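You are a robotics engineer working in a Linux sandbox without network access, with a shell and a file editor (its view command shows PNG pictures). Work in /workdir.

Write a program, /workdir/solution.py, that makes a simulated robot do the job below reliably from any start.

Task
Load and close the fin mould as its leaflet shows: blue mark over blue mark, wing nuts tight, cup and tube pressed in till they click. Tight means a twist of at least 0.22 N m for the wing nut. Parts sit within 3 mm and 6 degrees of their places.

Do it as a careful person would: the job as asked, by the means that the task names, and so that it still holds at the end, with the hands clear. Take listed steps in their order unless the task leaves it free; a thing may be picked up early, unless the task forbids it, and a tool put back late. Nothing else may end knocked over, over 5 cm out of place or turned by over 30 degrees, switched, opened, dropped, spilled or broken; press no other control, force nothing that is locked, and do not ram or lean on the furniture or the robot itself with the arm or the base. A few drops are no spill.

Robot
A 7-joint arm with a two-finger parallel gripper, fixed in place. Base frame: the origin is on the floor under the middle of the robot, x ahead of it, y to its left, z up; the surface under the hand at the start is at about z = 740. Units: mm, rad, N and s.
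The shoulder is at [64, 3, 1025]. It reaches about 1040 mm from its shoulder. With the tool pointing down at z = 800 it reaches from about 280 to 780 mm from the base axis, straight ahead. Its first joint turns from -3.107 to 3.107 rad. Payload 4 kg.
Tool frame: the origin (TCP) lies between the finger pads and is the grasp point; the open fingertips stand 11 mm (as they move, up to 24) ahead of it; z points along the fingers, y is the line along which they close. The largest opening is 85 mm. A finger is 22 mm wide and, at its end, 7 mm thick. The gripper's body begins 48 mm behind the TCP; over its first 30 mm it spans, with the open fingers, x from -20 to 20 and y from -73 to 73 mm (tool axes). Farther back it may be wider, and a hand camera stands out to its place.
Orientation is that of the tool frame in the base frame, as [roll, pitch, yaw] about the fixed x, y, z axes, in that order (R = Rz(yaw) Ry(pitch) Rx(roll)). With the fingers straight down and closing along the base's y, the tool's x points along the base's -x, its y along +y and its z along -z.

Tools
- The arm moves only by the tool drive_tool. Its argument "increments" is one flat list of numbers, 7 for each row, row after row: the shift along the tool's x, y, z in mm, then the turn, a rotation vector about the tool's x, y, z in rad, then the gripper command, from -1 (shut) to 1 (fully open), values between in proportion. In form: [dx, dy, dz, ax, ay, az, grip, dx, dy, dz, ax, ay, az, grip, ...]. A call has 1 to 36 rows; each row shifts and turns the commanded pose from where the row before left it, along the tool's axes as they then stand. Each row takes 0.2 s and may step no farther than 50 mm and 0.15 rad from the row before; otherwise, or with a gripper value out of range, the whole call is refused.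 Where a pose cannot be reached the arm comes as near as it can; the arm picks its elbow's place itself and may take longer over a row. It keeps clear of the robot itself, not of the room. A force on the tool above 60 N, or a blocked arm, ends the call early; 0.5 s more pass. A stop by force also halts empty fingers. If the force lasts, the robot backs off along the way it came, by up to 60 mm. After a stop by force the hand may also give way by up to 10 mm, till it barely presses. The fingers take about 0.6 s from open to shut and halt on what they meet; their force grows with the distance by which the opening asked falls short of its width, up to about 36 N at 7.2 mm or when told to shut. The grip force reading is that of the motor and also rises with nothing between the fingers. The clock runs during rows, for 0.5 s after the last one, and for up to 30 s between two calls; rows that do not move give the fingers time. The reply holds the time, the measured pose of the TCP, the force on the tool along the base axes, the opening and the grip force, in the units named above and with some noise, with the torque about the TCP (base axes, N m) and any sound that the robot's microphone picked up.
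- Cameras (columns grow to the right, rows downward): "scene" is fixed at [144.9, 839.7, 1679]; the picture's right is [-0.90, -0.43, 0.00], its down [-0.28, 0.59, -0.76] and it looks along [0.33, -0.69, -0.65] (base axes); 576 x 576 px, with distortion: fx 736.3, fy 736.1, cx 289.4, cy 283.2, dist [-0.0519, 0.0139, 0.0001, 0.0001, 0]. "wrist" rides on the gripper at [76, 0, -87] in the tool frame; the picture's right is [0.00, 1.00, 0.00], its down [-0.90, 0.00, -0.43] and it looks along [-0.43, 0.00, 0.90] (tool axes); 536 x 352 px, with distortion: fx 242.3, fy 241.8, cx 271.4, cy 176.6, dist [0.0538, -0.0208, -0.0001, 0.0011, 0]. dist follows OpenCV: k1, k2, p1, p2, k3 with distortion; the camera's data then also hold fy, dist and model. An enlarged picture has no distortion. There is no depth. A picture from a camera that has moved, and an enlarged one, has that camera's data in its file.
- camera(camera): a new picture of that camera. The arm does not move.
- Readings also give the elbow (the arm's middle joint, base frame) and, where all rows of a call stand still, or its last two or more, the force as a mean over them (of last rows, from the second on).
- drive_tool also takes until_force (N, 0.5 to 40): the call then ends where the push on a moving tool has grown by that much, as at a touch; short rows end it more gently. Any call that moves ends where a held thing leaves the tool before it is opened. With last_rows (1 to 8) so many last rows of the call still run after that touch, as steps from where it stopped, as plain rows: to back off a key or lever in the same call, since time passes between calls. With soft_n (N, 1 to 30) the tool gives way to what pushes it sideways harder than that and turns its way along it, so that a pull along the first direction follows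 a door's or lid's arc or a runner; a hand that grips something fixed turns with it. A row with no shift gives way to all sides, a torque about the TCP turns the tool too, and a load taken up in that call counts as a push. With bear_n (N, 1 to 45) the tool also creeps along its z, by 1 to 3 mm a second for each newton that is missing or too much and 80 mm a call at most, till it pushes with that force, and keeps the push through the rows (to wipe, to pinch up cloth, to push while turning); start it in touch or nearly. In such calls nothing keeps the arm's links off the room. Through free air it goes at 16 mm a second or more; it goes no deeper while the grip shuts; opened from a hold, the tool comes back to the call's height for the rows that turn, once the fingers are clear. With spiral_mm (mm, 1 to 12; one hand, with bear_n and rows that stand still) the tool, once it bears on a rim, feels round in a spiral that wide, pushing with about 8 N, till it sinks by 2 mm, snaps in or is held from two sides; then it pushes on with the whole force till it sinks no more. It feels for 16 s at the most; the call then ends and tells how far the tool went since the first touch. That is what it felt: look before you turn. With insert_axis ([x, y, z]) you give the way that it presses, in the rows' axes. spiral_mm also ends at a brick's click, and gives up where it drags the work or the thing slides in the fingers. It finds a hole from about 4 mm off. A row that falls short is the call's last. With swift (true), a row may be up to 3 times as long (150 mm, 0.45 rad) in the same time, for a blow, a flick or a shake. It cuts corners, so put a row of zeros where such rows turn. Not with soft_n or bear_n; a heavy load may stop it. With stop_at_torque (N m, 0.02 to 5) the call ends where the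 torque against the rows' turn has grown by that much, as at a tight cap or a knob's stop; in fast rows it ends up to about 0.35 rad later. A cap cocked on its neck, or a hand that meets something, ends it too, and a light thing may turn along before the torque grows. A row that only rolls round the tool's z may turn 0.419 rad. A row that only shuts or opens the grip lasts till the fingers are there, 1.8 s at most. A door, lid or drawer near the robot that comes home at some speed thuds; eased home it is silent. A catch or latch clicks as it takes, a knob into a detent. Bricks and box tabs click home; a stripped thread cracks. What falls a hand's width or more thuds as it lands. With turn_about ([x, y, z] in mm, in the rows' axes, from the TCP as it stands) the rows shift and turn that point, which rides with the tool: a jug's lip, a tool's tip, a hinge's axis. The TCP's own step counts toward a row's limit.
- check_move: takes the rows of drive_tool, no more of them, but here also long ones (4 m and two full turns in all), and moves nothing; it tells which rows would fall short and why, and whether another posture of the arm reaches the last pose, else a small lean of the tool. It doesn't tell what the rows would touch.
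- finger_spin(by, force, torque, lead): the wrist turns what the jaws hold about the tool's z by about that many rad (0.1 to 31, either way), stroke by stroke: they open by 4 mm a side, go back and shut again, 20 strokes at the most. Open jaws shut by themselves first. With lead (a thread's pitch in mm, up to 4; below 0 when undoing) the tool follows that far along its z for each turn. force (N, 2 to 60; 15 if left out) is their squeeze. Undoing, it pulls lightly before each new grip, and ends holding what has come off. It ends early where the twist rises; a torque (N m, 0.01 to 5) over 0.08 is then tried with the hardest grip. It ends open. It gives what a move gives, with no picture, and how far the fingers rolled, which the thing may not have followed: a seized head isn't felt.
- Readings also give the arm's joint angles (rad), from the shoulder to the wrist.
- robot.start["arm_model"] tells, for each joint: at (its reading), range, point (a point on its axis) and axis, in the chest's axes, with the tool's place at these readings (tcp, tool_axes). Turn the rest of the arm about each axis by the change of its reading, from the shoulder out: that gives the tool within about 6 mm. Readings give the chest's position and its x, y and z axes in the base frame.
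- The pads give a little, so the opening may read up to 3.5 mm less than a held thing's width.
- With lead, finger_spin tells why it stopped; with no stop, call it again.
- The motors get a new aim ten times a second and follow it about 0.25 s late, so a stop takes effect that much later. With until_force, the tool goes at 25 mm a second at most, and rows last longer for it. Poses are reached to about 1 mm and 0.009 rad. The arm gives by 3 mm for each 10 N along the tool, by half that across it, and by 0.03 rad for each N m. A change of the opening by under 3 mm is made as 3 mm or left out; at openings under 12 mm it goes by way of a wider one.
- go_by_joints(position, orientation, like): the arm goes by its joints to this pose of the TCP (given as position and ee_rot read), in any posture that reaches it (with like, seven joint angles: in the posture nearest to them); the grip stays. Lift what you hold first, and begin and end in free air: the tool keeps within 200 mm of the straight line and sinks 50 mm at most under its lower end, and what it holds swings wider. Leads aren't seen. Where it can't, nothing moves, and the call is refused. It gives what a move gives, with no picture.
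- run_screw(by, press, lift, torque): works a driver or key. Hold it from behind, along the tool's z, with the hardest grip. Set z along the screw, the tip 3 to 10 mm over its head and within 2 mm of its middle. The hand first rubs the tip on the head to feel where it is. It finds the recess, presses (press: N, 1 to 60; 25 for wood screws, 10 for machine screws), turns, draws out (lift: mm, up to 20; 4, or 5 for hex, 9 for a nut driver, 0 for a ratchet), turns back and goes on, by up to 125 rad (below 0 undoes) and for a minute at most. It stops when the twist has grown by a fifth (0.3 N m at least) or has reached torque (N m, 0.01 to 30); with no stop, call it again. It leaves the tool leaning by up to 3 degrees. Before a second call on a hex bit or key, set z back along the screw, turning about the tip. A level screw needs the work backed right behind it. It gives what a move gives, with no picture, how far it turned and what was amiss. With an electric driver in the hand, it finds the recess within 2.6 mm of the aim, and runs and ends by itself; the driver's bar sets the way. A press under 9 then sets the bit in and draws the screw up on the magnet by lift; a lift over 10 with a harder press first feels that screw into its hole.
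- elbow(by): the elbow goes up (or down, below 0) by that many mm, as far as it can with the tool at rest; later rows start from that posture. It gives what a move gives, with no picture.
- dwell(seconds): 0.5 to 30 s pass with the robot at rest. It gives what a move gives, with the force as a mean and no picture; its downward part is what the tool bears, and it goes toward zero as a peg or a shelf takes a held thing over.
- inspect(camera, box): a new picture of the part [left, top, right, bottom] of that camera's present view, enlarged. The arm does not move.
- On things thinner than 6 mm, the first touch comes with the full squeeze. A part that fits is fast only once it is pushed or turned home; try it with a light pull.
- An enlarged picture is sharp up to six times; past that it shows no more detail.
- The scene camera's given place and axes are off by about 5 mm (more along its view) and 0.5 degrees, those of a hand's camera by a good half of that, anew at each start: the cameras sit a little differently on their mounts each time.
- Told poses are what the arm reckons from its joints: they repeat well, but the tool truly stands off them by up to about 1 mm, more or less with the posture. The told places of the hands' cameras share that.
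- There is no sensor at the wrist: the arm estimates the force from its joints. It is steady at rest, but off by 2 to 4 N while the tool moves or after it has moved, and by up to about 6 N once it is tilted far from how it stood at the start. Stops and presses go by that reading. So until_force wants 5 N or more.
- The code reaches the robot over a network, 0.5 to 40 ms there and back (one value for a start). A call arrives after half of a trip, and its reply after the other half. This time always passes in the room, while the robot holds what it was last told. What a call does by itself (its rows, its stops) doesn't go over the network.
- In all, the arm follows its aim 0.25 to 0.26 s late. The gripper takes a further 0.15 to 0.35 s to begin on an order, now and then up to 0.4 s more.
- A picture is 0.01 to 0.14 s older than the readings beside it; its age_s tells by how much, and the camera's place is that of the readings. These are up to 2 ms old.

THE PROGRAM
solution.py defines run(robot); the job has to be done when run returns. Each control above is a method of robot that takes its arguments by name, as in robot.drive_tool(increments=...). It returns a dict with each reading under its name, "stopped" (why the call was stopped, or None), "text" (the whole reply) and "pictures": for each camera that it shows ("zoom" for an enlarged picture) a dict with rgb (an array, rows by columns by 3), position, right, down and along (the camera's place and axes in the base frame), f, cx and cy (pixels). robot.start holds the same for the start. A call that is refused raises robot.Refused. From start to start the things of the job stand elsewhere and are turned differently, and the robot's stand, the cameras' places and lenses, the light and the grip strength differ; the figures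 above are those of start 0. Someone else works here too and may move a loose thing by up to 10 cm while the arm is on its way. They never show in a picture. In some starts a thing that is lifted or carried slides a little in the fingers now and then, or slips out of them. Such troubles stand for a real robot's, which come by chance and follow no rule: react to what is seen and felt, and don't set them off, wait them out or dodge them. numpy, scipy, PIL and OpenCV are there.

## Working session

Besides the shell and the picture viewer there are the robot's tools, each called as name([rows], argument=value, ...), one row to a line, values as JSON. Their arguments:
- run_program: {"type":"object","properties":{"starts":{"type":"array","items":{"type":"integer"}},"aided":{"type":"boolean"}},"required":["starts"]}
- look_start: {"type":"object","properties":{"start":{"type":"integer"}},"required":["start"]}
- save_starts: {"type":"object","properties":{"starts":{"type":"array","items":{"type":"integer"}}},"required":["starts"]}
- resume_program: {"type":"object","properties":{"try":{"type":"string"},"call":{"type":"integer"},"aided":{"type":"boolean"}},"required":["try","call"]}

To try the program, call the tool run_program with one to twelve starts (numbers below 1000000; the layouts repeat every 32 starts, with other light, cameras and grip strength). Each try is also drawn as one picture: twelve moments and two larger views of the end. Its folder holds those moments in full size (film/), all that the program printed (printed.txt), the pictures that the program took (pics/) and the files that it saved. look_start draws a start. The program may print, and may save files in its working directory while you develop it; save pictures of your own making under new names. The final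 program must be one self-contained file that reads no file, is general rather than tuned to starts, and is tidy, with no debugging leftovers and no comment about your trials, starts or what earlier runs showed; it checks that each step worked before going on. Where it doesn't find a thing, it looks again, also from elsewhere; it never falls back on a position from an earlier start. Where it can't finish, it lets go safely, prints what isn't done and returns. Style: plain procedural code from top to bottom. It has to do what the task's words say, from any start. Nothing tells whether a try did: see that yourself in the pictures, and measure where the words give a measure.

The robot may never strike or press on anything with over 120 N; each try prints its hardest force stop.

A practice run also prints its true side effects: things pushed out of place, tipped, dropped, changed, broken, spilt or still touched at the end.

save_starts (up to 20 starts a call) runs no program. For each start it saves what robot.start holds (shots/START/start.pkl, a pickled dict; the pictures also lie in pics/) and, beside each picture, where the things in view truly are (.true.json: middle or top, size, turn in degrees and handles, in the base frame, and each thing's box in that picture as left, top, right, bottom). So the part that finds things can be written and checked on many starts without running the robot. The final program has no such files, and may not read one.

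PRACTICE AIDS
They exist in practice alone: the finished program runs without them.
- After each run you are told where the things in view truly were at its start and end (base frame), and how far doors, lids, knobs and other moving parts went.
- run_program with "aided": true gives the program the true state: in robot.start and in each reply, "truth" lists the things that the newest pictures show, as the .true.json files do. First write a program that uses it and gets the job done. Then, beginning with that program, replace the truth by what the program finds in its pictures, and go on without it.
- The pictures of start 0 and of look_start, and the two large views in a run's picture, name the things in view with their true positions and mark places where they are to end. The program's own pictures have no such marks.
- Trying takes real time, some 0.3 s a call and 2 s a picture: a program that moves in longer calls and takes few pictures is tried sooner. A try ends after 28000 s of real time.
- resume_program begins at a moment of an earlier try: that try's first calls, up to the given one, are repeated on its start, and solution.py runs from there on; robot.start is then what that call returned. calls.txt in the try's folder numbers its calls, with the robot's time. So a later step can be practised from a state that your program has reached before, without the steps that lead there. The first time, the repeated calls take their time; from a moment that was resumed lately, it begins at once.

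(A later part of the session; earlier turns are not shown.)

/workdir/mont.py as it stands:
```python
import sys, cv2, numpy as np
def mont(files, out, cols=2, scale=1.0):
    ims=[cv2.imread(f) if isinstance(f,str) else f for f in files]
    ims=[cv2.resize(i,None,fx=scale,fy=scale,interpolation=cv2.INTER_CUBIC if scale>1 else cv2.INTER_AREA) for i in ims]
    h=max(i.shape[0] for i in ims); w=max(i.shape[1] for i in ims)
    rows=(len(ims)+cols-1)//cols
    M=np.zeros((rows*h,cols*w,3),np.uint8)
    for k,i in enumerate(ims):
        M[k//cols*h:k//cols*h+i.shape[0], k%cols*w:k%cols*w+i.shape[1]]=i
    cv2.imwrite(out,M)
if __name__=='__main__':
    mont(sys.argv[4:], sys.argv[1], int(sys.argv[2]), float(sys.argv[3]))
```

```bash
cd /workdir && cat src/f_look.py dev/trace.py dev/off.py dev/t8.py
```

```text
# ---------------------------------------------------------------- looking

def photo(box, with_load=True):
    picture = arm.robot.inspect(camera='wrist', box=[float(edge) for edge in box])['pictures']['zoom']
    held = [(SHAPES[arm.held.kind], arm.tool @ arm.held.T)] if arm.held and with_load else []
    return make_view(picture, arm.tool, arm.width, held)


def look(point, radius, with_load=True):
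    """An enlarged picture of what lies within the radius of the point."""
    seen = apply(inv(arm.tool @ lens.nominal @ lens.mount), point)
    depth = max(seen[2], 40)
    half = lens.size / 2 * np.clip(2 * radius * lens.f / depth / lens.size[1], 1 / 6, 1)
    middle = np.clip(lens.centre + lens.f * seen[:2] / depth, half, lens.size - half)
    return photo([*(middle - half), *(middle + half)], with_load)


def scan():
    """Overlapping pictures of the whole bench."""
    jaws(85)
    rows = np.linspace(-460, 460, 9)
    views = []
    for y in rows[::-1] if arm.tool[1, 3] > 0 else rows:
        travel(pose((550 - 30 * (abs(y) > 400), y, BENCH + 250)) @ spin(np.pi / 2) @ DOWN)
        for left in (0, 0.245, 0.49):
            views.append(photo(np.array([left, 0.05, left + 0.51, 0.56]) * np.tile(lens.size, 2)))
    return views


def fit_mould(views, leeway=(3, 3, 0, 0, 0, 0.03), windows=(3, 2, 1.2, 0.7, 0.5), screens=(), calibrate=False):
    """Fit the mould's pose anew; tell whether the pictures bear it out."""
    parts = mould_parts()
    plates = [(form, seat) for form, seat in parts if form.radius > 100]
    screens = [*screens] + [(form, world.mould @ seat) for form, seat in parts if form.radius <= 100]
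    T = refine(plates, world.mould, views, leeway, windows, screens, calibrate=calibrate)
    form, seat = plates[-1]
    good = quality(form, T @ seat, views, screens) > 0.5
    if good:
        world.mould = T
    return good


def find_mould(views):
    if world.mould is not None and fit_mould(views):
        return
    world.mould = None
    kind, seat = ('top', FACE) if any(step.kind == 'top' for step in world.done) else ('base', 0)
    found = search(kind, views, BENCH + seat, slack=5)
    if not found or found[0][0] < 0.55:
        raise Trouble('the mould is not to be seen')
    world.mould = raised(found[0][1], BENCH - found[0][1][2, 3])


def calibrate(views):
    """Fit the camera's mount to pictures of the mould from several sides and heights."""
    middle = world.mould[:3, 3]
    heading = bearing(middle - arm.shoulder)
    views = list(views)
    for angle, end in ((2.2, -1), (0.8, 1), (-0.8, -1), (-2.2, 1)):
        point = apply(world.mould, (70 * end, 0, FACE))
        travel(raised(pose(point), 70) @ spin(heading + angle) @ DOWN)
        views += [look(point, 50), look(middle, 110)]
    fit_mould(views, (5, 5, 0, 0, 0, 0.05), (8, 6, 4, 3, 2), calibrate=True)
    if not fit_mould(views, windows=(1.5, 1, 0.7), calibrate=True):
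        raise Trouble('the camera does not agree with the mould')
    world.calibrated = True


def collect(kind, views, floors, fallen, least):
    """Note the things of this kind that the pictures show, up to the number that is still missing."""
    for floor in floors:
        missing = LOOKS[kind][5] - sum(thing.kind == kind for thing in world.loose + world.done)
        for score, T in search(kind, views, floor, fallen) if missing else []:
            middle = apply(T, SHAPES[kind].middle)
            alone = all(norm(apply(thing.T, SHAPES[thing.kind].middle) - middle) > 10 for thing in world.loose)
            if missing and score > least and alone and all(norm(middle - spot) > 6 for spot in world.mirages):
                world.loose.append(Bag(kind=kind, T=T))
                missing -= 1


def find_block(views, before):
    tubes = [thing.T for thing in world.loose if thing.kind == 'tube' and upright(thing.T)]
    guesses = [raised(T, -10) @ turn @ pose((-18, 0, 0)) for T in tubes for turn in turns(90)] or before
    if guesses:
        score, T = best_fit('block', guesses, views, 3, 3)
        if score > 0.35:
            world.loose.append(Bag(kind='block', T=T))


def survey():
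    """Look over the whole bench and note afresh where everything is."""
    views = scan()
    blocks = [thing.T for thing in world.loose if thing.kind == 'block']
    world.loose, world.clutter = [], find_leaflet(views)
    find_mould(views)
    kinds = [kind for kind in LOOKS if kind != 'base']
    for again in (False, True)[world.calibrated:]:
        world.loose = []
        for kind in kinds if again else ['top']:
            collect(kind, views, [BENCH + 10 * (kind == 'tube')], False, 0.44)
        if not again:
            calibrate(views)
    find_block(views, blocks)
    shelves = [BENCH + z for z in (FACE, LID, FLOOR, 12, 18)]
    for kind in kinds:
        collect(kind, views, [BENCH], True, 0.44)
    for kind, fallen in product(kinds, (True, False)):
        collect(kind, views, shelves, fallen, 0.5)


# ================================================================ DEV TRACE (not part of the final program)
import pickle, time, traceback, builtins
np.set_printoptions(suppress=True, linewidth=220, precision=2)
_depth = [0]; _views = []; _shots = [0]
def _say(*a): builtins.print(f"{arm.reply['clock']:6.1f}" + '  ' * _depth[0], *a)
print = _say
def _short(v):
    if isinstance(v, np.ndarray) and v.shape == (4, 4):
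        return f"[{v[0,3]:.1f},{v[1,3]:.1f},{v[2,3]:.1f} h{np.degrees(bearing(v[:3,0])):.0f} t{np.degrees(np.arccos(min(1,abs(v[2,2])))):.1f}]"
    if isinstance(v, Bag):
        if hasattr(v, 'cost'): return f"way(c{v.cost:.2f} w{v.width} o{v.opening} pick{_short(v.start@v.grip)} place{_short(v.goal@v.grip)})"
        return getattr(v, 'kind', 'bag') + (_short(v.T) if hasattr(v, 'T') else '')
    if isinstance(v, (float, np.floating)): return f'{v:.2f}'
    if isinstance(v, (list, tuple, np.ndarray)): return '..'
    return str(v)
def _wrap(name, after=None):
    f = globals()[name]
    def g(*a, **k):
        head = name + '(' + ','.join(_short(x) for x in a) + ')'
        _depth[0] += 1
        try: r = f(*a, **k)
        finally: _depth[0] -= 1
        _say(head, '->', _short(r), after(r, *a) if after else '')
        return r
    globals()[name] = g
def _state(*a):
    r = arm.reply
    return f"{_short(arm.tool)} F{r['contact_force']} Tz{r['ft_torque'][2]} w{arm.width} q{np.round(r['joint angles'],1)[[2,5,6]]}" + (' CLICK' if arm.clicked else '')
_quality = quality; _lastq = [None]; _qs = []
def quality(form, T, views, screens=()):
    q = _quality(form, T, views, screens); _lastq[0] = (form, T, views, screens, q); _qs.append(q); return q
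def _overlay(tag, form=None, T=None):
    f, t, views, screens, q = _lastq[0]
    form, T = form or f, t if T is None else T
    v = views[-1]; im = np.ascontiguousarray(v.rgb[:, :, ::-1]).astype(np.uint8)
    P, N = edges(form, T, v, screens)
    for u in project(v, P) if len(P) else []: cv2.circle(im, (int(u[0] * 16), int(u[1] * 16)), 12, (0, 255, 0), -1, cv2.LINE_AA, 4)
    q = _quality(form, T, [v], screens); _shots[0] += 1
    cv2.putText(im, f"{_shots[0]} {tag} t{arm.reply['clock']:.0f} q{q:.2f}", (4, 16), 0, .55, (255, 255, 0), 1, cv2.LINE_AA)
    cv2.imwrite(f'o{_shots[0]:03d}_{tag}.jpg', im)
    return f'q{q:.2f} n{len(P)} #{_shots[0]}'
def _failing(name):
    f = globals()[name]
    def g(*a, **k):
        try: return f(*a, **k)
        except Trouble:
            _say(name, 'FAILED', _overlay(name + '_failed')); raise
    globals()[name] = g
_failing('recheck'); _failing('measure_load')
_wrap('recheck', lambda r, t, *a: _overlay('recheck'))
_wrap('measure_load', lambda r, *a: f"{arm.held.T[:3,3]} z{arm.held.T[:3,2]} x{arm.held.T[:3,0]} w{arm.width} " + _overlay('load', None, arm.tool @ arm.held.T))
_wrap('fit_mould', lambda r, *a: _short(world.mould) + ' ' + _overlay('mould'))
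_wrap('find_in_seat', lambda r, s: (f'dz {r[2,3]-BENCH-s.seat[2,3]:.1f} ' if r is not None else '') + _overlay('seat'))
_wrap('calibrate', lambda *a: f'{lens.mount[:3,3]} {np.degrees(turn_of(lens.mount))} {lens.scale:.4f}')
_wrap('survey', lambda *a: ' '.join(_short(t) for t in world.loose) + ' leaflet ' + ' '.join(_short(T) for f, T in world.clutter))
_wrap('plan'); _wrap('put_down')
_wrap('lower', lambda *a: _state())
_wrap('sink', lambda r, s, *a: f'left {way_left(s):.1f}')
for _n in ('start_thread', 'twist_felt', 'tighten', 'press', 'take'): _wrap(_n, _state)
_note = note
def note(reply):
    _note(reply)
    odd = [l for l in reply['text'].splitlines() if l.split(':')[0] not in ('clock', 'position', 'ee_rot', 'contact_force', 'ft_torque', 'grip_width', 'gripper_force', 'joint angles', 'elbow', 'chest position', 'chest axes', 'mean force', "joints allow a turn about the tool's z of") and 'as much as was asked' not in l and reply['clock'] > 0]
    if odd: _say('!!', ' | '.join(odd)[:200], _state())
_scan = scan; _scans = []
def scan():
    views = _scan()
    _scans.append([dict(rgb=v.rgb.astype(np.uint8), told=v.told, f=v.f, centre=v.centre, tool=v.screens[0][1]) for v in views])
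    pickle.dump((_scans, lens.mount, lens.scale), open('scans.pkl', 'wb'))
    return views
_run = run
def run(robot):
    try: _run(robot)
    except Exception: builtins.print(traceback.format_exc())
    pickle.dump((_scans, lens.mount, lens.scale), open('scans.pkl', 'wb'))
import glob, pickle, sys, time
sys.path.insert(0,'/workdir')
from mont import mont
for f in sorted(glob.glob('/workdir/src/*.py')): exec(compile(open(f).read(),f,'exec'))
np.set_printoptions(suppress=True, linewidth=200, precision=3)
lens.mount=np.eye(4); lens.scale=1.0
def tool_of(r):
    T=np.eye(4); T[:3,:3]=Rotation.from_euler('xyz',r['ee_rot']).as_matrix(); T[:3,3]=r['position']; return T
def load(run):
    L=pickle.load(open(f'/workdir/runs/{run}/log.pkl','rb')); D={}
    for tag,r,last in L:
        c=list(r['pictures'].values())[0]
        D[tag]=make_view(c,tool_of(last),last['grip_width']); D[tag].last=last
    return D
def truth(s): return pickle.load(open(f'/workdir/runs/012_start{s}/truth.pkl','rb'))
def draw(view,parts,screens=(),k=2,im=None,col=(0,255,0)):
    if im is None: im=cv2.resize(np.ascontiguousarray(view.rgb[:,:,::-1]).astype(np.uint8),None,fx=k,fy=k,interpolation=cv2.INTER_CUBIC)
    for form,T in parts:
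        P,N=edges(form,T,view,[*screens,*(p for p in parts if p[1] is not T)])
        if len(P)==0: continue
        for u in (project(view,P)+.5)*k-.5: cv2.circle(im,(int(round(u[0]*16)),int(round(u[1]*16))),16,col,-1,cv2.LINE_AA,4)
    return im
I4=np.eye(4)
STARTS=(1,3,4,6,9,14)
from off import *
cal=pickle.load(open('cal.pkl','rb'))
from types import SimpleNamespace
st=pickle.load(open('/workdir/shots/0/start.pkl','rb'))
class R:
    start=st
    def camera(self,camera): return st
begin(R()); print(arm.shoulder,arm.upper,arm.fore,arm.hand,lens.nominal,len(hand_points(20)))
def sh(v): return f"[{v[0,3]:.0f},{v[1,3]:.0f},{v[2,3]:.0f} h{np.degrees(bearing(v[:3,0])):.0f} t{np.degrees(np.arccos(min(1,abs(v[2,2])))):.0f} cam{v[2,0]:.1f}]"
for s in STARTS:
    D=load(f'012_start{s}'); lens.mount,lens.scale,world.mould=cal[s]
    sv=[v for t,v in D.items() if t.startswith('sv')]
    world.loose=[]; world.done=[]; world.clutter=find_leaflet(sv)
    for k in list(LOOKS)[1:]: collect(k,sv,[BENCH+10*(k=='tube')],False,.44)
    find_block(sv,[]); print('START',s,[t.kind for t in world.loose])
    for step in leaflet_steps():
        th=[t for t in world.loose if t.kind==step.kind]
        if th:
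            th=th[0]; t=time.time()
            goals = world.mould @ step.seat @ np.array(turns(1 if step.kind in ('core', 'top') else 24))
            way = plan(th, goals, True, 2.0) if step.kind == 'nut' else plan(th, goals)
            print('  ',step.kind,way and (round(float(way.cost),2),way.opening,sh(way.start@way.grip),sh(way.goal@way.grip)),round(time.time()-t,1))
            if not way or step.kind=='cup':
                way=plan(th,handy_places(th)); print('      reloc',way and (round(float(way.cost),2),way.opening,sh(way.start@way.grip),sh(way.goal@way.grip)))
                if way:
                    th.T=way.goal; way = plan(th, goals, True, 2.0) if step.kind == 'nut' else plan(th, goals); print('      then',way and (round(float(way.cost),2),way.opening,sh(way.start@way.grip),sh(way.goal@way.grip)))
            world.loose=[t for t in world.loose if t is not th]
        world.done.append(step)
```

```bash
cd /workdir && cat src/g_job.py
```

```text
# ---------------------------------------------------------------- taking and putting down

def recheck(thing, views, reach):
    """Fit a loose thing to fresh pictures; it may have been moved."""
    form = SHAPES[thing.kind]
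    screens = around(thing.T, form, thing)
    _, T = best_fit(thing.kind, [thing.T], views, reach, 0.75, screens)
    if min(quality(form, T, [view], screens) for view in views) < 0.35:
        raise Trouble(f'the {thing.kind} is not where it was')
    thing.T = T


def examine(thing):
    """Measure a thing from two sides, and give the pictures."""
    form = SHAPES[thing.kind]
    middle = apply(thing.T, form.middle)
    set_opening(85)
    views = []
    for side in (-55, 55):
        travel(vantage(middle, (side, -35, 175 + form.radius / 2)))
        views.append(look(middle, form.radius + 14))
    recheck(thing, views, 6)
    return views


def measure_load(leeway, reach=0.0):
    """Fit the held part's pose in the fingers; with a reach, it may have slid or turned there."""
    form = SHAPES[arm.held.kind]
    T = arm.tool @ arm.held.T
    view = look(apply(T, form.middle), min(form.radius + 10, 100), with_load=False)
    guesses = [T]
    if reach:
        pads = apply(arm.tool, (0, 0, tip(arm.width) - 6))
        swung = [about(pads, pose(turn=arm.tool[:3, 1] * angle)) @ T for angle in np.arange(-0.6, 0.61, 0.06)]
        guesses += slide_search(form, swung, [view], reach, 1.0, plane=arm.tool[:3, (0, 2)].T)[:2]
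    fits = [refine([(form, np.eye(4))], guess, [view], leeway, axes=arm.tool) for guess in guesses]
    scores = [quality(form, fit, [view]) + 0.06 * (i == 0) for i, fit in enumerate(fits)]
    if max(scores) < 0.35:
        raise Trouble(f'the {arm.held.kind} is not seen in the fingers')
    arm.held.T = inv(arm.tool) @ fits[np.argmax(scores)]


def take(thing, way, views):
    form = SHAPES[thing.kind]
    thing.T = way.start
    fingertips = apply(thing.T @ way.grip, (0, 0, tip(way.width)))
    hover = apply(thing.T, form.corners)[:, 2].max() + 18 - fingertips[2]
    set_opening(way.opening)
    travel(raised(thing.T @ way.grip, hover))
    recheck(thing, [*views, look(apply(thing.T, form.middle), min(form.radius + 14, 110))], 1.5 if views else 6)
    grip = thing.T @ way.grip
    settle(raised(grip, hover), 1.0)
    for force in (7, 12):
        if not lower(arm.tool[2, 3] - grip[2, 3], force, 5):
            break
    if arm.tool[2, 3] > grip[2, 3] + 2.5:
        raise Trouble(f'something is in the way of the fingers at the {thing.kind}')
    settle(grip)
    jaws(0)
    if abs(arm.width - way.width) > 3:
        jaws(way.opening)
        raise Trouble(f'the fingers did not close on the {thing.kind}')
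    world.loose = [other for other in world.loose if other is not thing]
    in_hand = inv(arm.tool) @ thing.T
    aside = apply(in_hand @ way.grip, (0, 0, tip(way.width)))[1]
    arm.held = Bag(kind=thing.kind, width=arm.width, home=thing.T, T=pose((0, -aside, 0)) @ in_hand)
    measure_load((0.4, 0.5, 0.1, 0.005, 0.005, 0.03))


def let_go():
    """Open the fingers a little and draw them off; give the pose in which the part was left."""
    T, arm.held = arm.tool @ arm.held.T, None
    jaws(arm.width + 8)
    glide(raised(arm.tool, 30))
    return T


def put_down(goal):
    kind = arm.held.kind
    travel(raised(goal @ inv(arm.held.T), 14))
    measure_load(SLID, 8)
    settle(raised(goal @ inv(arm.held.T), 10), 1.0)
    lower(12, 6)
    world.loose.append(Bag(kind=kind, T=let_go()))


def handy_places(thing):
    """Poses on free bench, at an easy reach, from which the thing is easily taken to the mould."""
    form = SHAPES[thing.kind]
    room = cv2.distanceTransform((height_map(scenery(thing)) <= BENCH).astype(np.uint8), cv2.DIST_L2, 5)
    spots = block(np.arange(430, 640, 15), np.arange(-260, 260, 15), [BENCH])
    worth = np.minimum(height_at(room, spots), form.radius + 75) - 0.03 * norm(spots - thing.T[:3, 3])
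    spot = spots[worth.argmax()]
    if thing.kind == 'cup':
        across = bearing(spot - arm.shoulder) + np.pi / 2
        ways = [turn @ lean(np.pi / 2) @ own for turn in flips(across - 0.3, across + 0.3) for own in turns(24)]
    else:
        ways = turns(24)
    poses = [rested(form, way, BENCH) for way in ways]
    return np.array([pose((spot - apply(T, form.middle)) * (1, 1, 0)) @ T for T in poses])


def fetch(step):
    """Take a part for this step, first moving it to a handier place if need be; give its goal."""
    for _ in range(3):
        things = [thing for thing in world.loose if thing.kind == step.kind]
        if not things:
            raise Trouble(f'no {step.kind} is to be seen')
        thing = min(things, key=lambda thing: (not upright(thing.T), -norm(thing.T[:2, 3] - world.mould[:2, 3])))
        views = [] if upright(thing.T) else examine(thing)
        goals = world.mould @ step.seat @ np.array(turns(1 if step.kind in ('core', 'top') else 24))
        way = plan(thing, goals, True, 2.0) if step.kind == 'nut' else plan(thing, goals)
        if not way and step.kind == 'dowel':
            way = plan(thing, raised(goals, 6))
        if way and way.cost < 5:
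            take(thing, way, views)
            return inv(world.mould) @ way.goal
        other_way = plan(thing, handy_places(thing))
        if not (way or other_way):
            raise Trouble(f'no way to take the {step.kind}')
        take(thing, other_way or way, views)
        if not other_way:
            return inv(world.mould) @ way.goal
        put_down(other_way.goal)
    raise Trouble(f'no way to bring the {step.kind} to the mould')


# ---------------------------------------------------------------- the steps of the job

SLID = (0.7, 0.5, 2.0, 0.02, 0.1, 0.03)    # how far a held part may be off, along and about the tool's axes
LEAD = 1.25 / (2 * np.pi)


def step_at(kind, place, z, depth):
    """depth is the way from the part's first touch down to its seat."""
    return Bag(kind=kind, seat=pose((*place, z)), depth=depth, begun=False)


def leaflet_steps():
    return ([step_at('dowel', hole, FACE - 16, 16) for hole in DOWEL_HOLES]
            + [step_at('bush', pin, FLOOR, 14) for pin in PINS]
            + [step_at('core', np.mean(PINS, 0), FLOOR, 17), step_at('top', (0, 0), FACE, 26)]
            + [step_at('nut', stud, LID, 8) for stud in STUDS]
            + [step_at('cup', CUP_HOLE, LID - 8, 8), step_at('tube', VENT, LID - 8, 8)])


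def over_seat(step, height):
    """The tool pose that has the held part so high over its seat, with the least turn of the hand."""
    goal = world.mould @ step.seat
    if step.kind not in ('core', 'top'):
        part = arm.tool @ arm.held.T
        goal[:3, :3] = (pose(turn=swing(part[:3, 2], UP)) @ part)[:3, :3]
    return raised(goal, height) @ inv(arm.held.T)


def way_left(step):
    return (arm.tool @ arm.held.T)[2, 3] - BENCH - step.seat[2, 3]


def check_mould(point, radius):
    if not fit_mould([look(point, radius)]):
        raise Trouble('the mould is not where it was')


def aim(step):
    """Bring the held part just over its seat, going by pictures of both."""
    for _ in range(3):
        measure_load(SLID, 8)
        if step.kind != 'top':
            check_mould(apply(world.mould, step.seat[:3, 3] * (1, 1, 0) + UP * FACE), 75)
        goal = over_seat(step, step.depth + 10)
        if not np.isfinite(strain(goal)) or step.kind == 'nut' and goal[2, 2] > -0.997:
            raise Trouble(f'the {step.kind} has turned in the fingers')
        if off_by(goal) < 2.5:
            break
        travel(goal)
    settle(over_seat(step, step.depth + 3), 0.45)


def sink(step, feel):
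    """Lower the held part into its seat; tell whether it has entered."""
    for force in (6, 11):
        if way_left(step) > 2.2:
            lower(way_left(step) + 0.7, force)
    if feel and way_left(step) > step.depth - 4.5:
        drive([STILL] * 2, bear_n=8, spiral_mm=4, insert_axis=[float(v) for v in -arm.tool[2, :3]])
    return way_left(step) < step.depth - 4.5


def start_thread(step):
    """Set the held nut on its stud and turn it; tell by a light pull whether the thread has caught."""
    lower(8, 6, 2)
    stud = (world.mould @ step.seat)[:3, 3]
    angles = np.linspace(0, arm.reply['joint angles'][6] + 2.4, 40)
    poses = [about(stud, spin(-angle)) @ raised(arm.tool, -1.8 - LEAD * angle) for angle in angles]
    drive(rows_through([arm.tool, *poses], 3), stop_at_torque=0.6)
    drive(rows_through([arm.tool, raised(arm.tool, 1.8)], 3))
    before = arm.tool
    caught = glide(raised(before, 6), 2, until_force=7) and arm.tool[2, 3] < before[2, 3] + 3
    if not caught:
        travel(about(stud, spin(angles[-1])) @ raised(before, 10))
    return caught


def insert(step, goal):
    hover = raised(world.mould @ goal, step.depth + 10) @ inv(arm.held.T)
    if step.kind == 'top':
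        aside = [pose(world.mould[:3, 1] * side + UP * 25) @ hover for side in (-125, 125)]
        travel(min(aside, key=lambda T: strain(T) + norm(T[:3, 3] - arm.tool[:3, 3]) / 500))
        check_mould(world.mould[:3, 3], 200)
        hover = over_seat(step, step.depth + 10)
    travel(hover)
    for attempt in range(3):
        aim(step)
        step.begun, arm.clicked = True, False
        if start_thread(step) if step.kind == 'nut' else sink(step, attempt > 0):
            let_go()
            return
        glide(over_seat(step, step.depth + 10), 5)
    raise Trouble(f'the {step.kind} does not go in')


def find_in_seat(step):
    """The pose of the part that stands in or over this seat, or None."""
    form = SHAPES[step.kind]
    head = apply(step.seat, form.middle * (1, 1, 2))
    set_opening(85)
    travel(vantage(apply(world.mould, head), (0, 20, 175 + form.radius / 2)))
    wide, close = (look(apply(world.mould, head), radius) for radius in (form.radius + 60, form.radius + 12))
    if step.kind != 'top' and not fit_mould([wide], screens=[(form, world.mould @ step.seat)]):
        raise Trouble('the mould is not where it was')
    screens = around(world.mould @ step.seat, form)
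    ways = turns(18, full=np.pi) if step.kind == 'nut' else turns(1)
    guesses = [raised(world.mould @ step.seat @ way, z) for way in ways for z in np.arange(0, step.depth + 1, 1.5)]
    T = max(guesses, key=lambda T: agreement(form, T, [close], np.zeros((1, 3)), 0.8, screens)[0])
    T = refine([(form, np.eye(4))], T, [close], (0.15, 0.15, 2, 0.01, 0.01, 0.1), screens=screens)
    return T if quality(form, T, [close], screens) > 0.35 else None


def press(step, T, force):
    """Push the part down with the fingertips."""
    form = SHAPES[step.kind]
    width = 23 if step.kind == 'cup' else 0
    head = apply(T, form.middle * (0.6, 0, 2))
    poses = np.array([pose(head) @ turn @ DOWN @ pose((0, 0, -tip(width))) for turn in turns(24)])
    goal = poses[np.minimum(pose_costs(poses, [width], height_map(scenery())), 100 + strain(poses)).argmin()]
    jaws(width)
    travel(raised(goal, 25))
    settle(raised(goal, 6))
    lower(10 + T[2, 3] - BENCH - step.seat[2, 3] + 0.3 * force, force, 2)
    glide(raised(goal, 25))


def twist_felt():
    """Turn on in small steps while the nut resists; give the twist that it bears in the end."""
    for count in range(14):
        drive([[0, 0, 0, 0, 0, 0.04], STILL, STILL])
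        twist = arm.reply['ft_torque'][2]
        if twist > 0.6 or count > 5 and twist < 0.2:
            break
    return twist


def tighten(step, T):
    """Turn the nut down by half turns; tell whether it ended tight."""
    lowest = BENCH + step.seat[2, 3]
    foot = max(T[2, 3], lowest)
    centre = (world.mould @ step.seat)[:3, 3]

    def grip_at(heading):
        return pose((*centre[:2], max(foot, lowest) + 5.5 + tip(15))) @ spin(heading) @ DOWN

    heading = min(bearing(T[:3, 0]) + np.array([0, np.pi]), key=lambda h: abs(posture(grip_at(h))[2] - 0.4))
    set_opening(56)
    travel(raised(grip_at(heading), 25))
    glide(grip_at(heading), 6)
    tight = False
    for _ in range(20):
        settle(grip_at(heading), 1.0)
        jaws(0)
        if not 12 < arm.width < 19:
            break
        first = arm.reply['joint angles'][6]
        while not tight and arm.reply['joint angles'][6] > -1.7:
            angle = arm.reply['joint angles'][6] + 1.9
            count = int(angle / (0.26 if foot > lowest + 1.2 else 0.13)) + 1
            row = [0, 0, LEAD * angle / count * (foot > lowest), 0, 0, angle / count]
            if not drive([row] * count, stop_at_torque=0.4):
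                break
            tight = twist_felt() > 0.42
        foot -= LEAD * (first - arm.reply['joint angles'][6])
        heading = bearing(arm.tool[:3, 0]) + np.pi
        if tight:
            break
        jaws(56)
        drive([[0, 0, 0, 0, 0, -np.pi / 8]] * 8)
    jaws(56)
    glide(raised(arm.tool, 30))
    return tight


def do_step(step):
    T = find_in_seat(step) if step.begun else None
    if T is None:
        insert(step, fetch(step))
        T = find_in_seat(step)
    fast = step.kind not in ('nut', 'cup', 'tube') or step.kind != 'nut' and arm.clicked
    for _ in range(3):
        if T is None:
            raise Trouble(f'the {step.kind} is not in its seat')
        if fast and T[2, 3] < BENCH + step.seat[2, 3] + 2:
            step.seat = step.seat @ spin(bearing((inv(world.mould) @ T)[:3, 0]) * (step.kind == 'nut'))
            world.done.append(step)
            return
        if step.kind == 'nut':
            fast = tighten(step, T)
        else:
            press(step, T, 38 if step.kind in ('cup', 'tube') else 14)
            fast = fast or arm.clicked
        T = find_in_seat(step)
    raise Trouble(f'the {step.kind} does not go home')


# ---------------------------------------------------------------- the whole job

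def begin(robot):
    arm.robot, arm.held, arm.clicked = robot, None, False
    note(robot.start)
    set_opening(arm.width)
    joints = np.array(robot.start['arm_model']['point'])
    arm.shoulder = np.array(robot.start['chest position']) + (*joints[0, :2], joints[1, 2])
    arm.upper, arm.fore = norm(joints[3] - joints[1]), norm(joints[5] - joints[3])
    arm.hand = norm(robot.start['arm_model']['tcp'] - joints[5])
    picture = robot.camera(camera='wrist')['pictures']['wrist']
    view = make_view(picture, arm.tool, arm.width)
    lens.nominal, lens.f, lens.centre, lens.size = inv(arm.tool) @ view.told, view.f, view.centre, view.size
    lens.mount, lens.scale = np.eye(4), 1.0
    world.mould, world.calibrated = None, False
    world.done, world.loose, world.clutter, world.mirages = [], [], [], []


def clear_hand():
    """Put back what is held and rise from the bench."""
    try:
        if arm.held:
            put_down(arm.held.home)
    except Trouble as trouble:
        print('While putting back:', trouble)
        if arm.held:
            lower(arm.tool[2, 3] - BENCH, 6)
            let_go()
    glide(raised(arm.tool, max(0, BENCH + 130 - arm.tool[2, 3])), 15)


def run(robot):
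    begin(robot)
    steps = leaflet_steps()
    lost, setbacks = True, 0
    while len(world.done) < len(steps) and setbacks < 6:
        step = steps[len(world.done)]
        try:
            if lost:
                clear_hand()
                unwind()
                survey()
                lost = False
            do_step(step)
            setbacks = 0
            print(f'The {step.kind} is in place.')
        except (Trouble, robot.Refused) as trouble:
            print(f'At the {step.kind}:', trouble)
            lost, setbacks = True, setbacks + 1
    clear_hand()
    left = [step.kind for step in steps[len(world.done):]]
    print('Not done: ' + ', '.join(left) if left else 'The mould is loaded and closed.')
```

```bash
cd /workdir; ls runs; ls shots/0 shots/0/pics; cat shots/0/pics/*scene*.true.json | head -c 3000
```

```text
002_start0
003_start0
004_start0
005_start0
006_start0
007_start0
008_start0
009_start0
010_start0
011_start0
012_start1
012_start14
012_start3
012_start4
012_start6
012_start9
shots/0:
pics
start.pkl

shots/0/pics:
000_scene.json
000_scene.png
000_scene.true.json
000_wrist.json
000_wrist.png
000_wrist.true.json
{"time_s": 0.0, "things": [{"name": "fin mould", "centre": [557.0, 45.0, 770.0], "size": [244.0, 146.0, 60.0], "yaw": -9.0, "tilt": 0, "foot_top_z": [740.0, 800.0], "box": [195, 302, 356, 413]}, {"name": "steel dowel", "centre": [747.0, 23.0, 758.0], "size": [10.0, 10.0, 36.0], "yaw": -100.0, "tilt": 0, "foot_top_z": [740.0, 776.0], "box": [185, 302, 193, 318]}, {"name": "steel dowel", "centre": [532.0, -172.0, 758.0], "size": [10.0, 10.0, 36.0], "yaw": 136.0, "tilt": 0, "foot_top_z": [740.0, 776.0], "box": [334, 272, 339, 288]}, {"name": "brass bush", "centre": [731.0, -106.0, 749.0], "size": [14.0, 13.0, 17.0], "yaw": 168.0,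 "tilt": 0, "foot_top_z": [740.0, 757.0], "box": [226, 270, 234, 281]}, {"name": "brass bush", "centre": [785.0, -183.0, 749.0], "size": [14.0, 13.0, 17.0], "yaw": -48.0, "tilt": 0, "foot_top_z": [740.0, 757.0], "box": [222, 242, 229, 252]}, {"name": "green fin core", "centre": [494.0, -294.0, 749.0], "size": [132.0, 58.0, 17.0], "yaw": 116.0, "tilt": 0, "foot_top_z": [740.0, 757.0], "box": [359, 231, 393, 277]}, {"name": "mould top", "centre": [606.0, 224.0, 764.0], "size": [220.0, 110.0, 48.0], "yaw": 6.0, "tilt": 0, "foot_top_z": [740.0, 788.0], "box": [123, 372, 274, 464]}, {"name": "wing nut", "centre": [792.0, -377.0, 751.0], "size": [42.0, 23.0, 22.0], "yaw": 68.0, "tilt": 0, "foot_top_z": [740.0, 762.0], "box": [258, 190, 272, 204]}, {"name": "wing nut", "centre": [627.0, -280.0, 751.0], "size": [42.0, 23.0, 22.0], "yaw": 11.0, "tilt": 0, "foot_top_z": [740.0, 762.0], "box": [304, 234, 324, 247]}, {"name": "red pouring cup", "centre": [636.0, -188.0, 755.0], "size": [32.0, 30.0, 40.0], "yaw": 77.0, "tilt": 90, "foot_top_z": [740.0, 770.0], "box": [279, 251, 301, 272]}, {"name": "white vent tube", "centre": [705.0, -298.0, 775.0], "size": [13.0, 12.0, 50.0], "yaw": -90.0, "tilt": 0, "foot_top_z": [750.0, 800.0], "box": [281, 205, 288, 225]}]}
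```

View /workdir/start0/pics/000_scene.png

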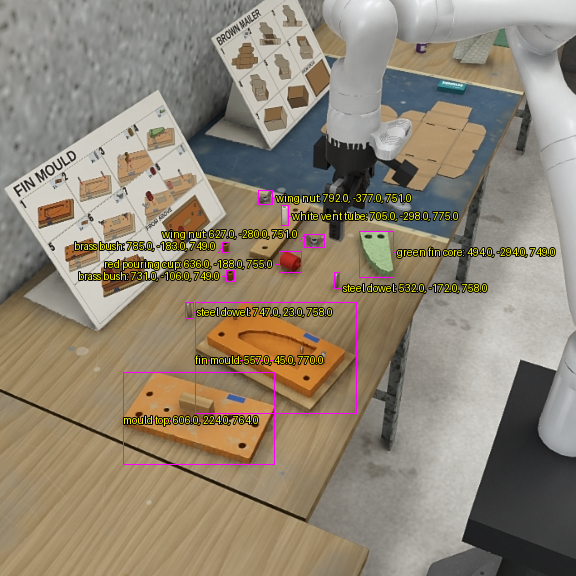

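run_program(starts=[3,4])

```text
start 3: the program ran to its end; ended at 747 s after 575 calls; force stops 0; side effects: none; picture: runs/013_start3/film.png
truly, at the start (base frame, mm): fin mould middle [491.0, 72.0, 770.0], turned -91.0 degrees; steel dowel middle [618.0, -44.0, 758.0], turned 29.0 degrees; steel dowel middle [427.0, -137.0, 758.0], turned 36.0 degrees; brass bush middle [628.0, 137.0, 749.0], turned -159.0 degrees; brass bush middle [437.0, -183.0, 749.0], turned 164.0 degrees; green fin core middle [351.0, -129.0, 749.0], turned -89.0 degrees; mould top middle [427.0, 397.0, 764.0], turned 145.0 degrees; wing nut middle [468.0, -97.0, 751.0], turned -9.0 degrees; wing nut middle [353.0, -1.0, 751.0], turned 27.0 degrees; red pouring cup middle [518.0, -210.0, 755.0], turned 22.0 degrees; white vent tube middle [618.0, -208.0, 775.0], turned -99.0 degrees
truly, at the end (base frame, mm): fin mould middle [489.0, 71.0, 770.0], turned -91.0 degrees; steel dowel middle [523.0, -20.0, 776.0], turned 30.0 degrees; steel dowel middle [527.0, 161.0, 776.0], turned 87.0 degrees; brass bush middle [476.0, 118.0, 774.0], turned -169.0 degrees; mould top middle [489.0, 71.0, 798.0], turned -91.0 degrees; wing nut middle [483.0, 165.0, 803.0], turned 101.0 degrees; wing nut middle [479.0, -23.0, 803.0], turned 68.0 degrees; red pouring cup middle [482.0, 121.0, 804.0], turned -7.0 degrees; white vent tube middle [501.0, 19.0, 809.0], turned -25.0 degrees; drilled block middle [621.0, -190.0, 749.0], turned -99.0 degrees; fin mould leaflet middle [821.0, 109.0, 873.0], turned -79.0 degrees; black cleat middle [535.0, -380.0, 748.0], turned 5.0 degrees
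truly, parts that move: brown mailer left inner wall turns from 90 (shut) to 0 (open) degrees: 0 at the start, 0 to 0 on the way, 0 at the end; brown mailer left wall top turns from 90 (shut) to 0 (open) degrees: 0 at the start, 0 to 0 on the way, 0 at the end; brown mailer left back ear turns from 90 (shut) to 0 (open) degrees: 0 at the start, 0 to 0 on the way, 0 at the end; brown mailer left lid wing turns from 90 (shut) to 0 (open) degrees: 0 at the start, 0 to 0 on the way, 0 at the end
 is now the measured one [483.7,122.3,848.3 h-60 t0.2] F[-0.5, -0.1, -0.3] Tz-0.06 w22.7 q[-0.3  0.8 -1.5] CLICK
 667.7 At the cup: stopped in row 2: the held thing left the tool; the commanded pose is now the measured one
 696.4   fit_mould(..) -> True [488.4,71.2,740.0 h-91 t0.0] q0.00 n0 #80
 696.4 survey() -> None tube[617.6,-207.9,750.0 h-42 t0.0] block[620.4,-188.2,740.0 h-99 t0.0] cup[481.0,121.3,832.6 h-129 t1.0] leaflet [718.1,141.8,740.0 h11 t0.0]
 702.6   fit_mould(..) -> True [488.2,70.8,740.0 h-91 t0.0] q0.74 n172 #81
 702.6 find_in_seat(cup) -> [481.3,121.0,784.1 h-90 t0.2] dz 0.1 q0.88 n114 #82
 702.6 The cup is in place.
 702.6 plan(tube[617.6,-207.9,750.0 h-42 t0.0],..) -> way(c0.15 w13 o27 pick[617.6,-207.9,802.6 h18 t0.0] place[500.2,18.5,836.6 h89 t0.0]) 
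 711.3   recheck(tube[617.6,-207.9,750.0 h18 t0.0],..,6) -> None q0.77 n69 #83
 715.2   lower(39.66,7,5) -> False [616.9,-207.7,802.0 h17 t0.2] F[-1.7, -0.3, -2.2] Tz-0.01 w26.9 q[0.2 1.  0.8] CLICK
 720.0   measure_load(..) -> None [-0.83 -0.05 51.79] z[ 0. -0. -1.] x[1. 0. 0.] w12.8 q0.57 n41 #84
 720.0 take(tube[617.6,-207.9,750.0 h-42 t0.0],way(c0.15 w13 o27 pick[617.6,-207.9,802.6 h18 t0.0] place[500.2,18.5,836.6 h89 t0.0]),..) -> None [617.8,-208.2,801.8 h17 t0.2] F[-1.7, 0.6, -1.6] Tz0.02 w12.8 q[0.2 1.  0.8] CLICK
 724.2 measure_load(..,8) -> None [-0.58 -0.54 52.67] z[ 0. -0. -1.] x[1. 0. 0.] w12.8 q0.52 n44 #85
 724.2 fit_mould(..) -> True [488.5,71.4,740.0 h-91 t0.0] q0.72 n76 #86
 729.2   lower(11.73,6) -> True [500.9,18.9,842.7 h89 t0.1] F[-0.4, 1.6, -2.2] Tz-0.01 w12.8 q[-0.1  0.8  1.5]
 730.4   lower(6.73,11) -> False [501.2,18.8,837.1 h89 t0.1] F[-1.1, -1.0, 0.7] Tz0.15 w12.8 q[-0.   0.7  1.5]
 730.4 sink(tube,False) -> True left 0.4
 734.0   fit_mould(..) -> True [488.5,71.2,740.0 h-91 t0.0] q0.71 n124 #87
 734.0 find_in_seat(tube) -> [500.3,18.9,785.5 h-92 t0.2] dz 1.5 q0.80 n69 #88
 743.8     !! heard: snap [502.1,19.0,858.1 h75 t0.7] F[-5.4, -0.2, 26.3] Tz0.01 w0.0 q[-0.   0.8  1.3] CLICK
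 743.8   lower(22.94,38,2) -> False [502.1,19.0,858.1 h75 t0.7] F[-5.4, -0.2, 26.3] Tz0.01 w0.0 q[-0.   0.8  1.3] CLICK
 745.1 press(tube,[500.3,18.9,785.5 h-92 t0.2],38) -> None [498.7,18.8,870.3 h75 t0.5] F[-0.1, -0.9, -1.0] Tz-0.01 w0.0 q[-0.   0.8  1.3] CLICK
 746.3   fit_mould(..) -> True [488.4,71.5,740.0 h-91 t0.0] q0.73 n139 #89
 746.3 find_in_seat(tube) -> [500.2,19.1,784.6 h-90 t0.1] dz 0.6 q0.77 n69 #90
 746.3 The tube is in place.
 747.4 The mould is loaded and closed.

start 4: the program ran to its end; ended at 854 s after 740 calls; force stops 0; side effects: none; picture: runs/013_start4/film.png
truly, at the start (base frame, mm): fin mould middle [473.0, 95.0, 770.0], turned 101.0 degrees; steel dowel middle [620.0, 238.0, 758.0], turned 83.0 degrees; steel dowel middle [521.0, -141.0, 758.0], turned 174.0 degrees; brass bush middle [629.0, 144.0, 749.0], turned -111.0 degrees; brass bush middle [466.0, -65.0, 749.0], turned 64.0 degrees; green fin core middle [456.0, -245.0, 749.0], turned -15.0 degrees; mould top middle [556.0, 408.0, 764.0], turned -78.0 degrees; wing nut middle [579.0, -216.0, 751.0], turned -158.0 degrees; wing nut middle [632.0, 92.0, 751.0], turned -146.0 degrees; red pouring cup middle [636.0, -5.0, 755.0], turned 102.0 degrees; white vent tube middle [655.0, -148.0, 775.0], turned -90.0 degrees; drilled block middle [655.0, -130.0, 749.0], turned -90.0 degrees; zinc anode middle [465.0, -330.0, 748.0], turned -10.0 degrees; black cleat middle [585.0, -330.0, 748.0], turned 5.0 degrees
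truly, at the end (base frame, mm): fin mould middle [471.0, 95.0, 770.0], turned 100.0 degrees; steel dowel middle [419.0, 177.0, 776.0], turned 83.0 degrees; steel dowel middle [451.0, 0.0, 776.0], turned -129.0 degrees; green fin core middle [471.0, 96.0, 774.0], turned 100.0 degrees; mould top middle [470.0, 95.0, 798.0], turned 100.0 degrees; wing nut middle [495.0, 4.0, 803.0], turned -101.0 degrees; wing nut middle [462.0, 189.0, 803.0], turned -69.0 degrees; red pouring cup middle [640.0, -4.0, 755.0], turned 102.0 degrees; white vent tube middle [655.0, -148.0, 775.0], turned -90.0 degrees; drilled block middle [655.0, -130.0, 749.0], turned -90.0 degrees; fin mould leaflet middle [843.0, -2.0, 873.0], turned -104.0 degrees; black cleat middle [585.0, -330.0, 748.0], turned 5.0 degrees; zinc anode middle [465.0, -330.0, 748.0], turned -10.0 degrees
truly, parts that move: brown mailer left inner wall turns from 90 (shut) to 0 (open) degrees: 0 at the start, 0 to 0 on the way, 0 at the end; brown mailer left wall top turns from 90 (shut) to 0 (open) degrees: 0 at the start, 0 to 0 on the way, 0 at the end; brown mailer left back ear turns from 90 (shut) to 0 (open) degrees: 0 at the start, 0 to 0 on the way, 0 at the end; brown mailer left outer wall turns from 90 (shut) to 0 (open) degrees: -0 at the start, -0 to -0 on the way, -0 at the end
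 F[1.1, 0.3, 0.5] Tz0.62 w16.0 q[-1.2  1.2  0.1]
 675.0 tighten(nut,[461.2,188.8,792.4 h146 t0.1]) -> True [462.0,188.5,851.4 h81 t0.2] F[0.9, 0.5, -0.1] Tz-0.08 w55.7 q[-1.3  1.2  0.1]
 677.2   fit_mould(..) -> True [469.0,95.4,740.0 h100 t0.0] q0.60 n134 #71
 677.2 find_in_seat(nut) -> [460.3,189.3,791.3 h111 t0.1] dz -0.7 q0.66 n149 #72
 677.2 The nut is in place.
 682.0   recheck FAILED q0.48 n139 #73
 682.0 At the cup: the cup is not where it was
 709.5   fit_mould(..) -> True [469.2,95.5,740.0 h100 t0.0] q0.00 n0 #74
 709.5 survey() -> None tube[654.4,-146.4,750.0 h-7 t0.0] block[654.7,-126.9,740.0 h-90 t0.0] cup[633.5,20.3,775.9 h-169 t89.9] leaflet [696.7,-181.6,740.0 h-15 t0.0]
 720.9   recheck FAILED q0.28 n122 #75
 720.9 At the cup: the cup is not where it was
 740.3   fit_mould(..) -> True [469.3,95.6,740.0 h100 t0.0] q0.00 n0 #76
 740.3 survey() -> None cup[638.1,21.1,755.1 h-169 t89.9] tube[654.6,-146.8,750.0 h-8 t0.0] block[654.7,-127.1,740.0 h-90 t0.0] leaflet [700.6,-182.6,740.0 h-15 t0.0]
 749.7   recheck FAILED q0.14 n120 #77
 749.7 At the cup: the cup is not where it was
 769.8   fit_mould(..) -> True [469.5,95.5,740.0 h100 t0.0] q0.00 n0 #78
 769.8 survey() -> None tube[654.4,-146.7,750.0 h-7 t0.0] block[654.5,-126.8,740.0 h-90 t0.0] cup[632.7,20.2,777.2 h16 t89.9] leaflet [696.7,-181.6,740.0 h-15 t0.0]
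 779.8   recheck FAILED q0.19 n120 #79
 779.8 At the cup: the cup is not where it was
 799.5   fit_mould(..) -> True [469.2,95.3,740.0 h100 t0.0] q0.00 n0 #80
 799.5 survey() -> None tube[654.6,-146.7,750.0 h-12 t0.0] block[654.8,-127.2,740.0 h-90 t0.0] cup[635.6,20.5,766.1 h-172 t89.8] leaflet [700.6,-182.6,740.0 h-15 t0.0]
 809.1 recheck(cup[635.6,20.5,766.1 h-172 t89.8],..,6) -> None q0.38 n120 #81
 809.1 plan(cup[634.6,19.9,766.5 h-178 t89.4],..) -> way(c3.72 w31.6 o45.6 pick[642.1,-13.6,774.4 h98 t45.7] place[489.4,40.0,818.3 h-65 t45.0]) 
 812.6   recheck(cup[634.6,19.9,766.5 h2 t89.4],..,1.50) -> None q0.53 n123 #82
 815.9   lower(42.75,7,5) -> False [642.2,-13.4,774.3 h99 t45.5] F[-0.2, -1.4, 0.2] Tz0.01 w45.1 q[-0.4  1.5  2.1]
 822.2 At the cup: the fingers did not close on the cup
 844.4   fit_mould(..) -> True [469.1,95.4,740.0 h100 t0.0] q0.00 n0 #83
 844.4 survey() -> None tube[654.7,-146.9,750.0 h-7 t0.0] block[654.6,-127.0,740.0 h-90 t0.0] cup[633.5,27.0,804.5 h-85 t71.6] leaflet [696.7,-181.6,740.0 h-15 t0.0]
 853.3   recheck FAILED q0.35 n106 #84
 853.3 At the cup: the cup is not where it was
 854.3 Not done: cup, tube
```

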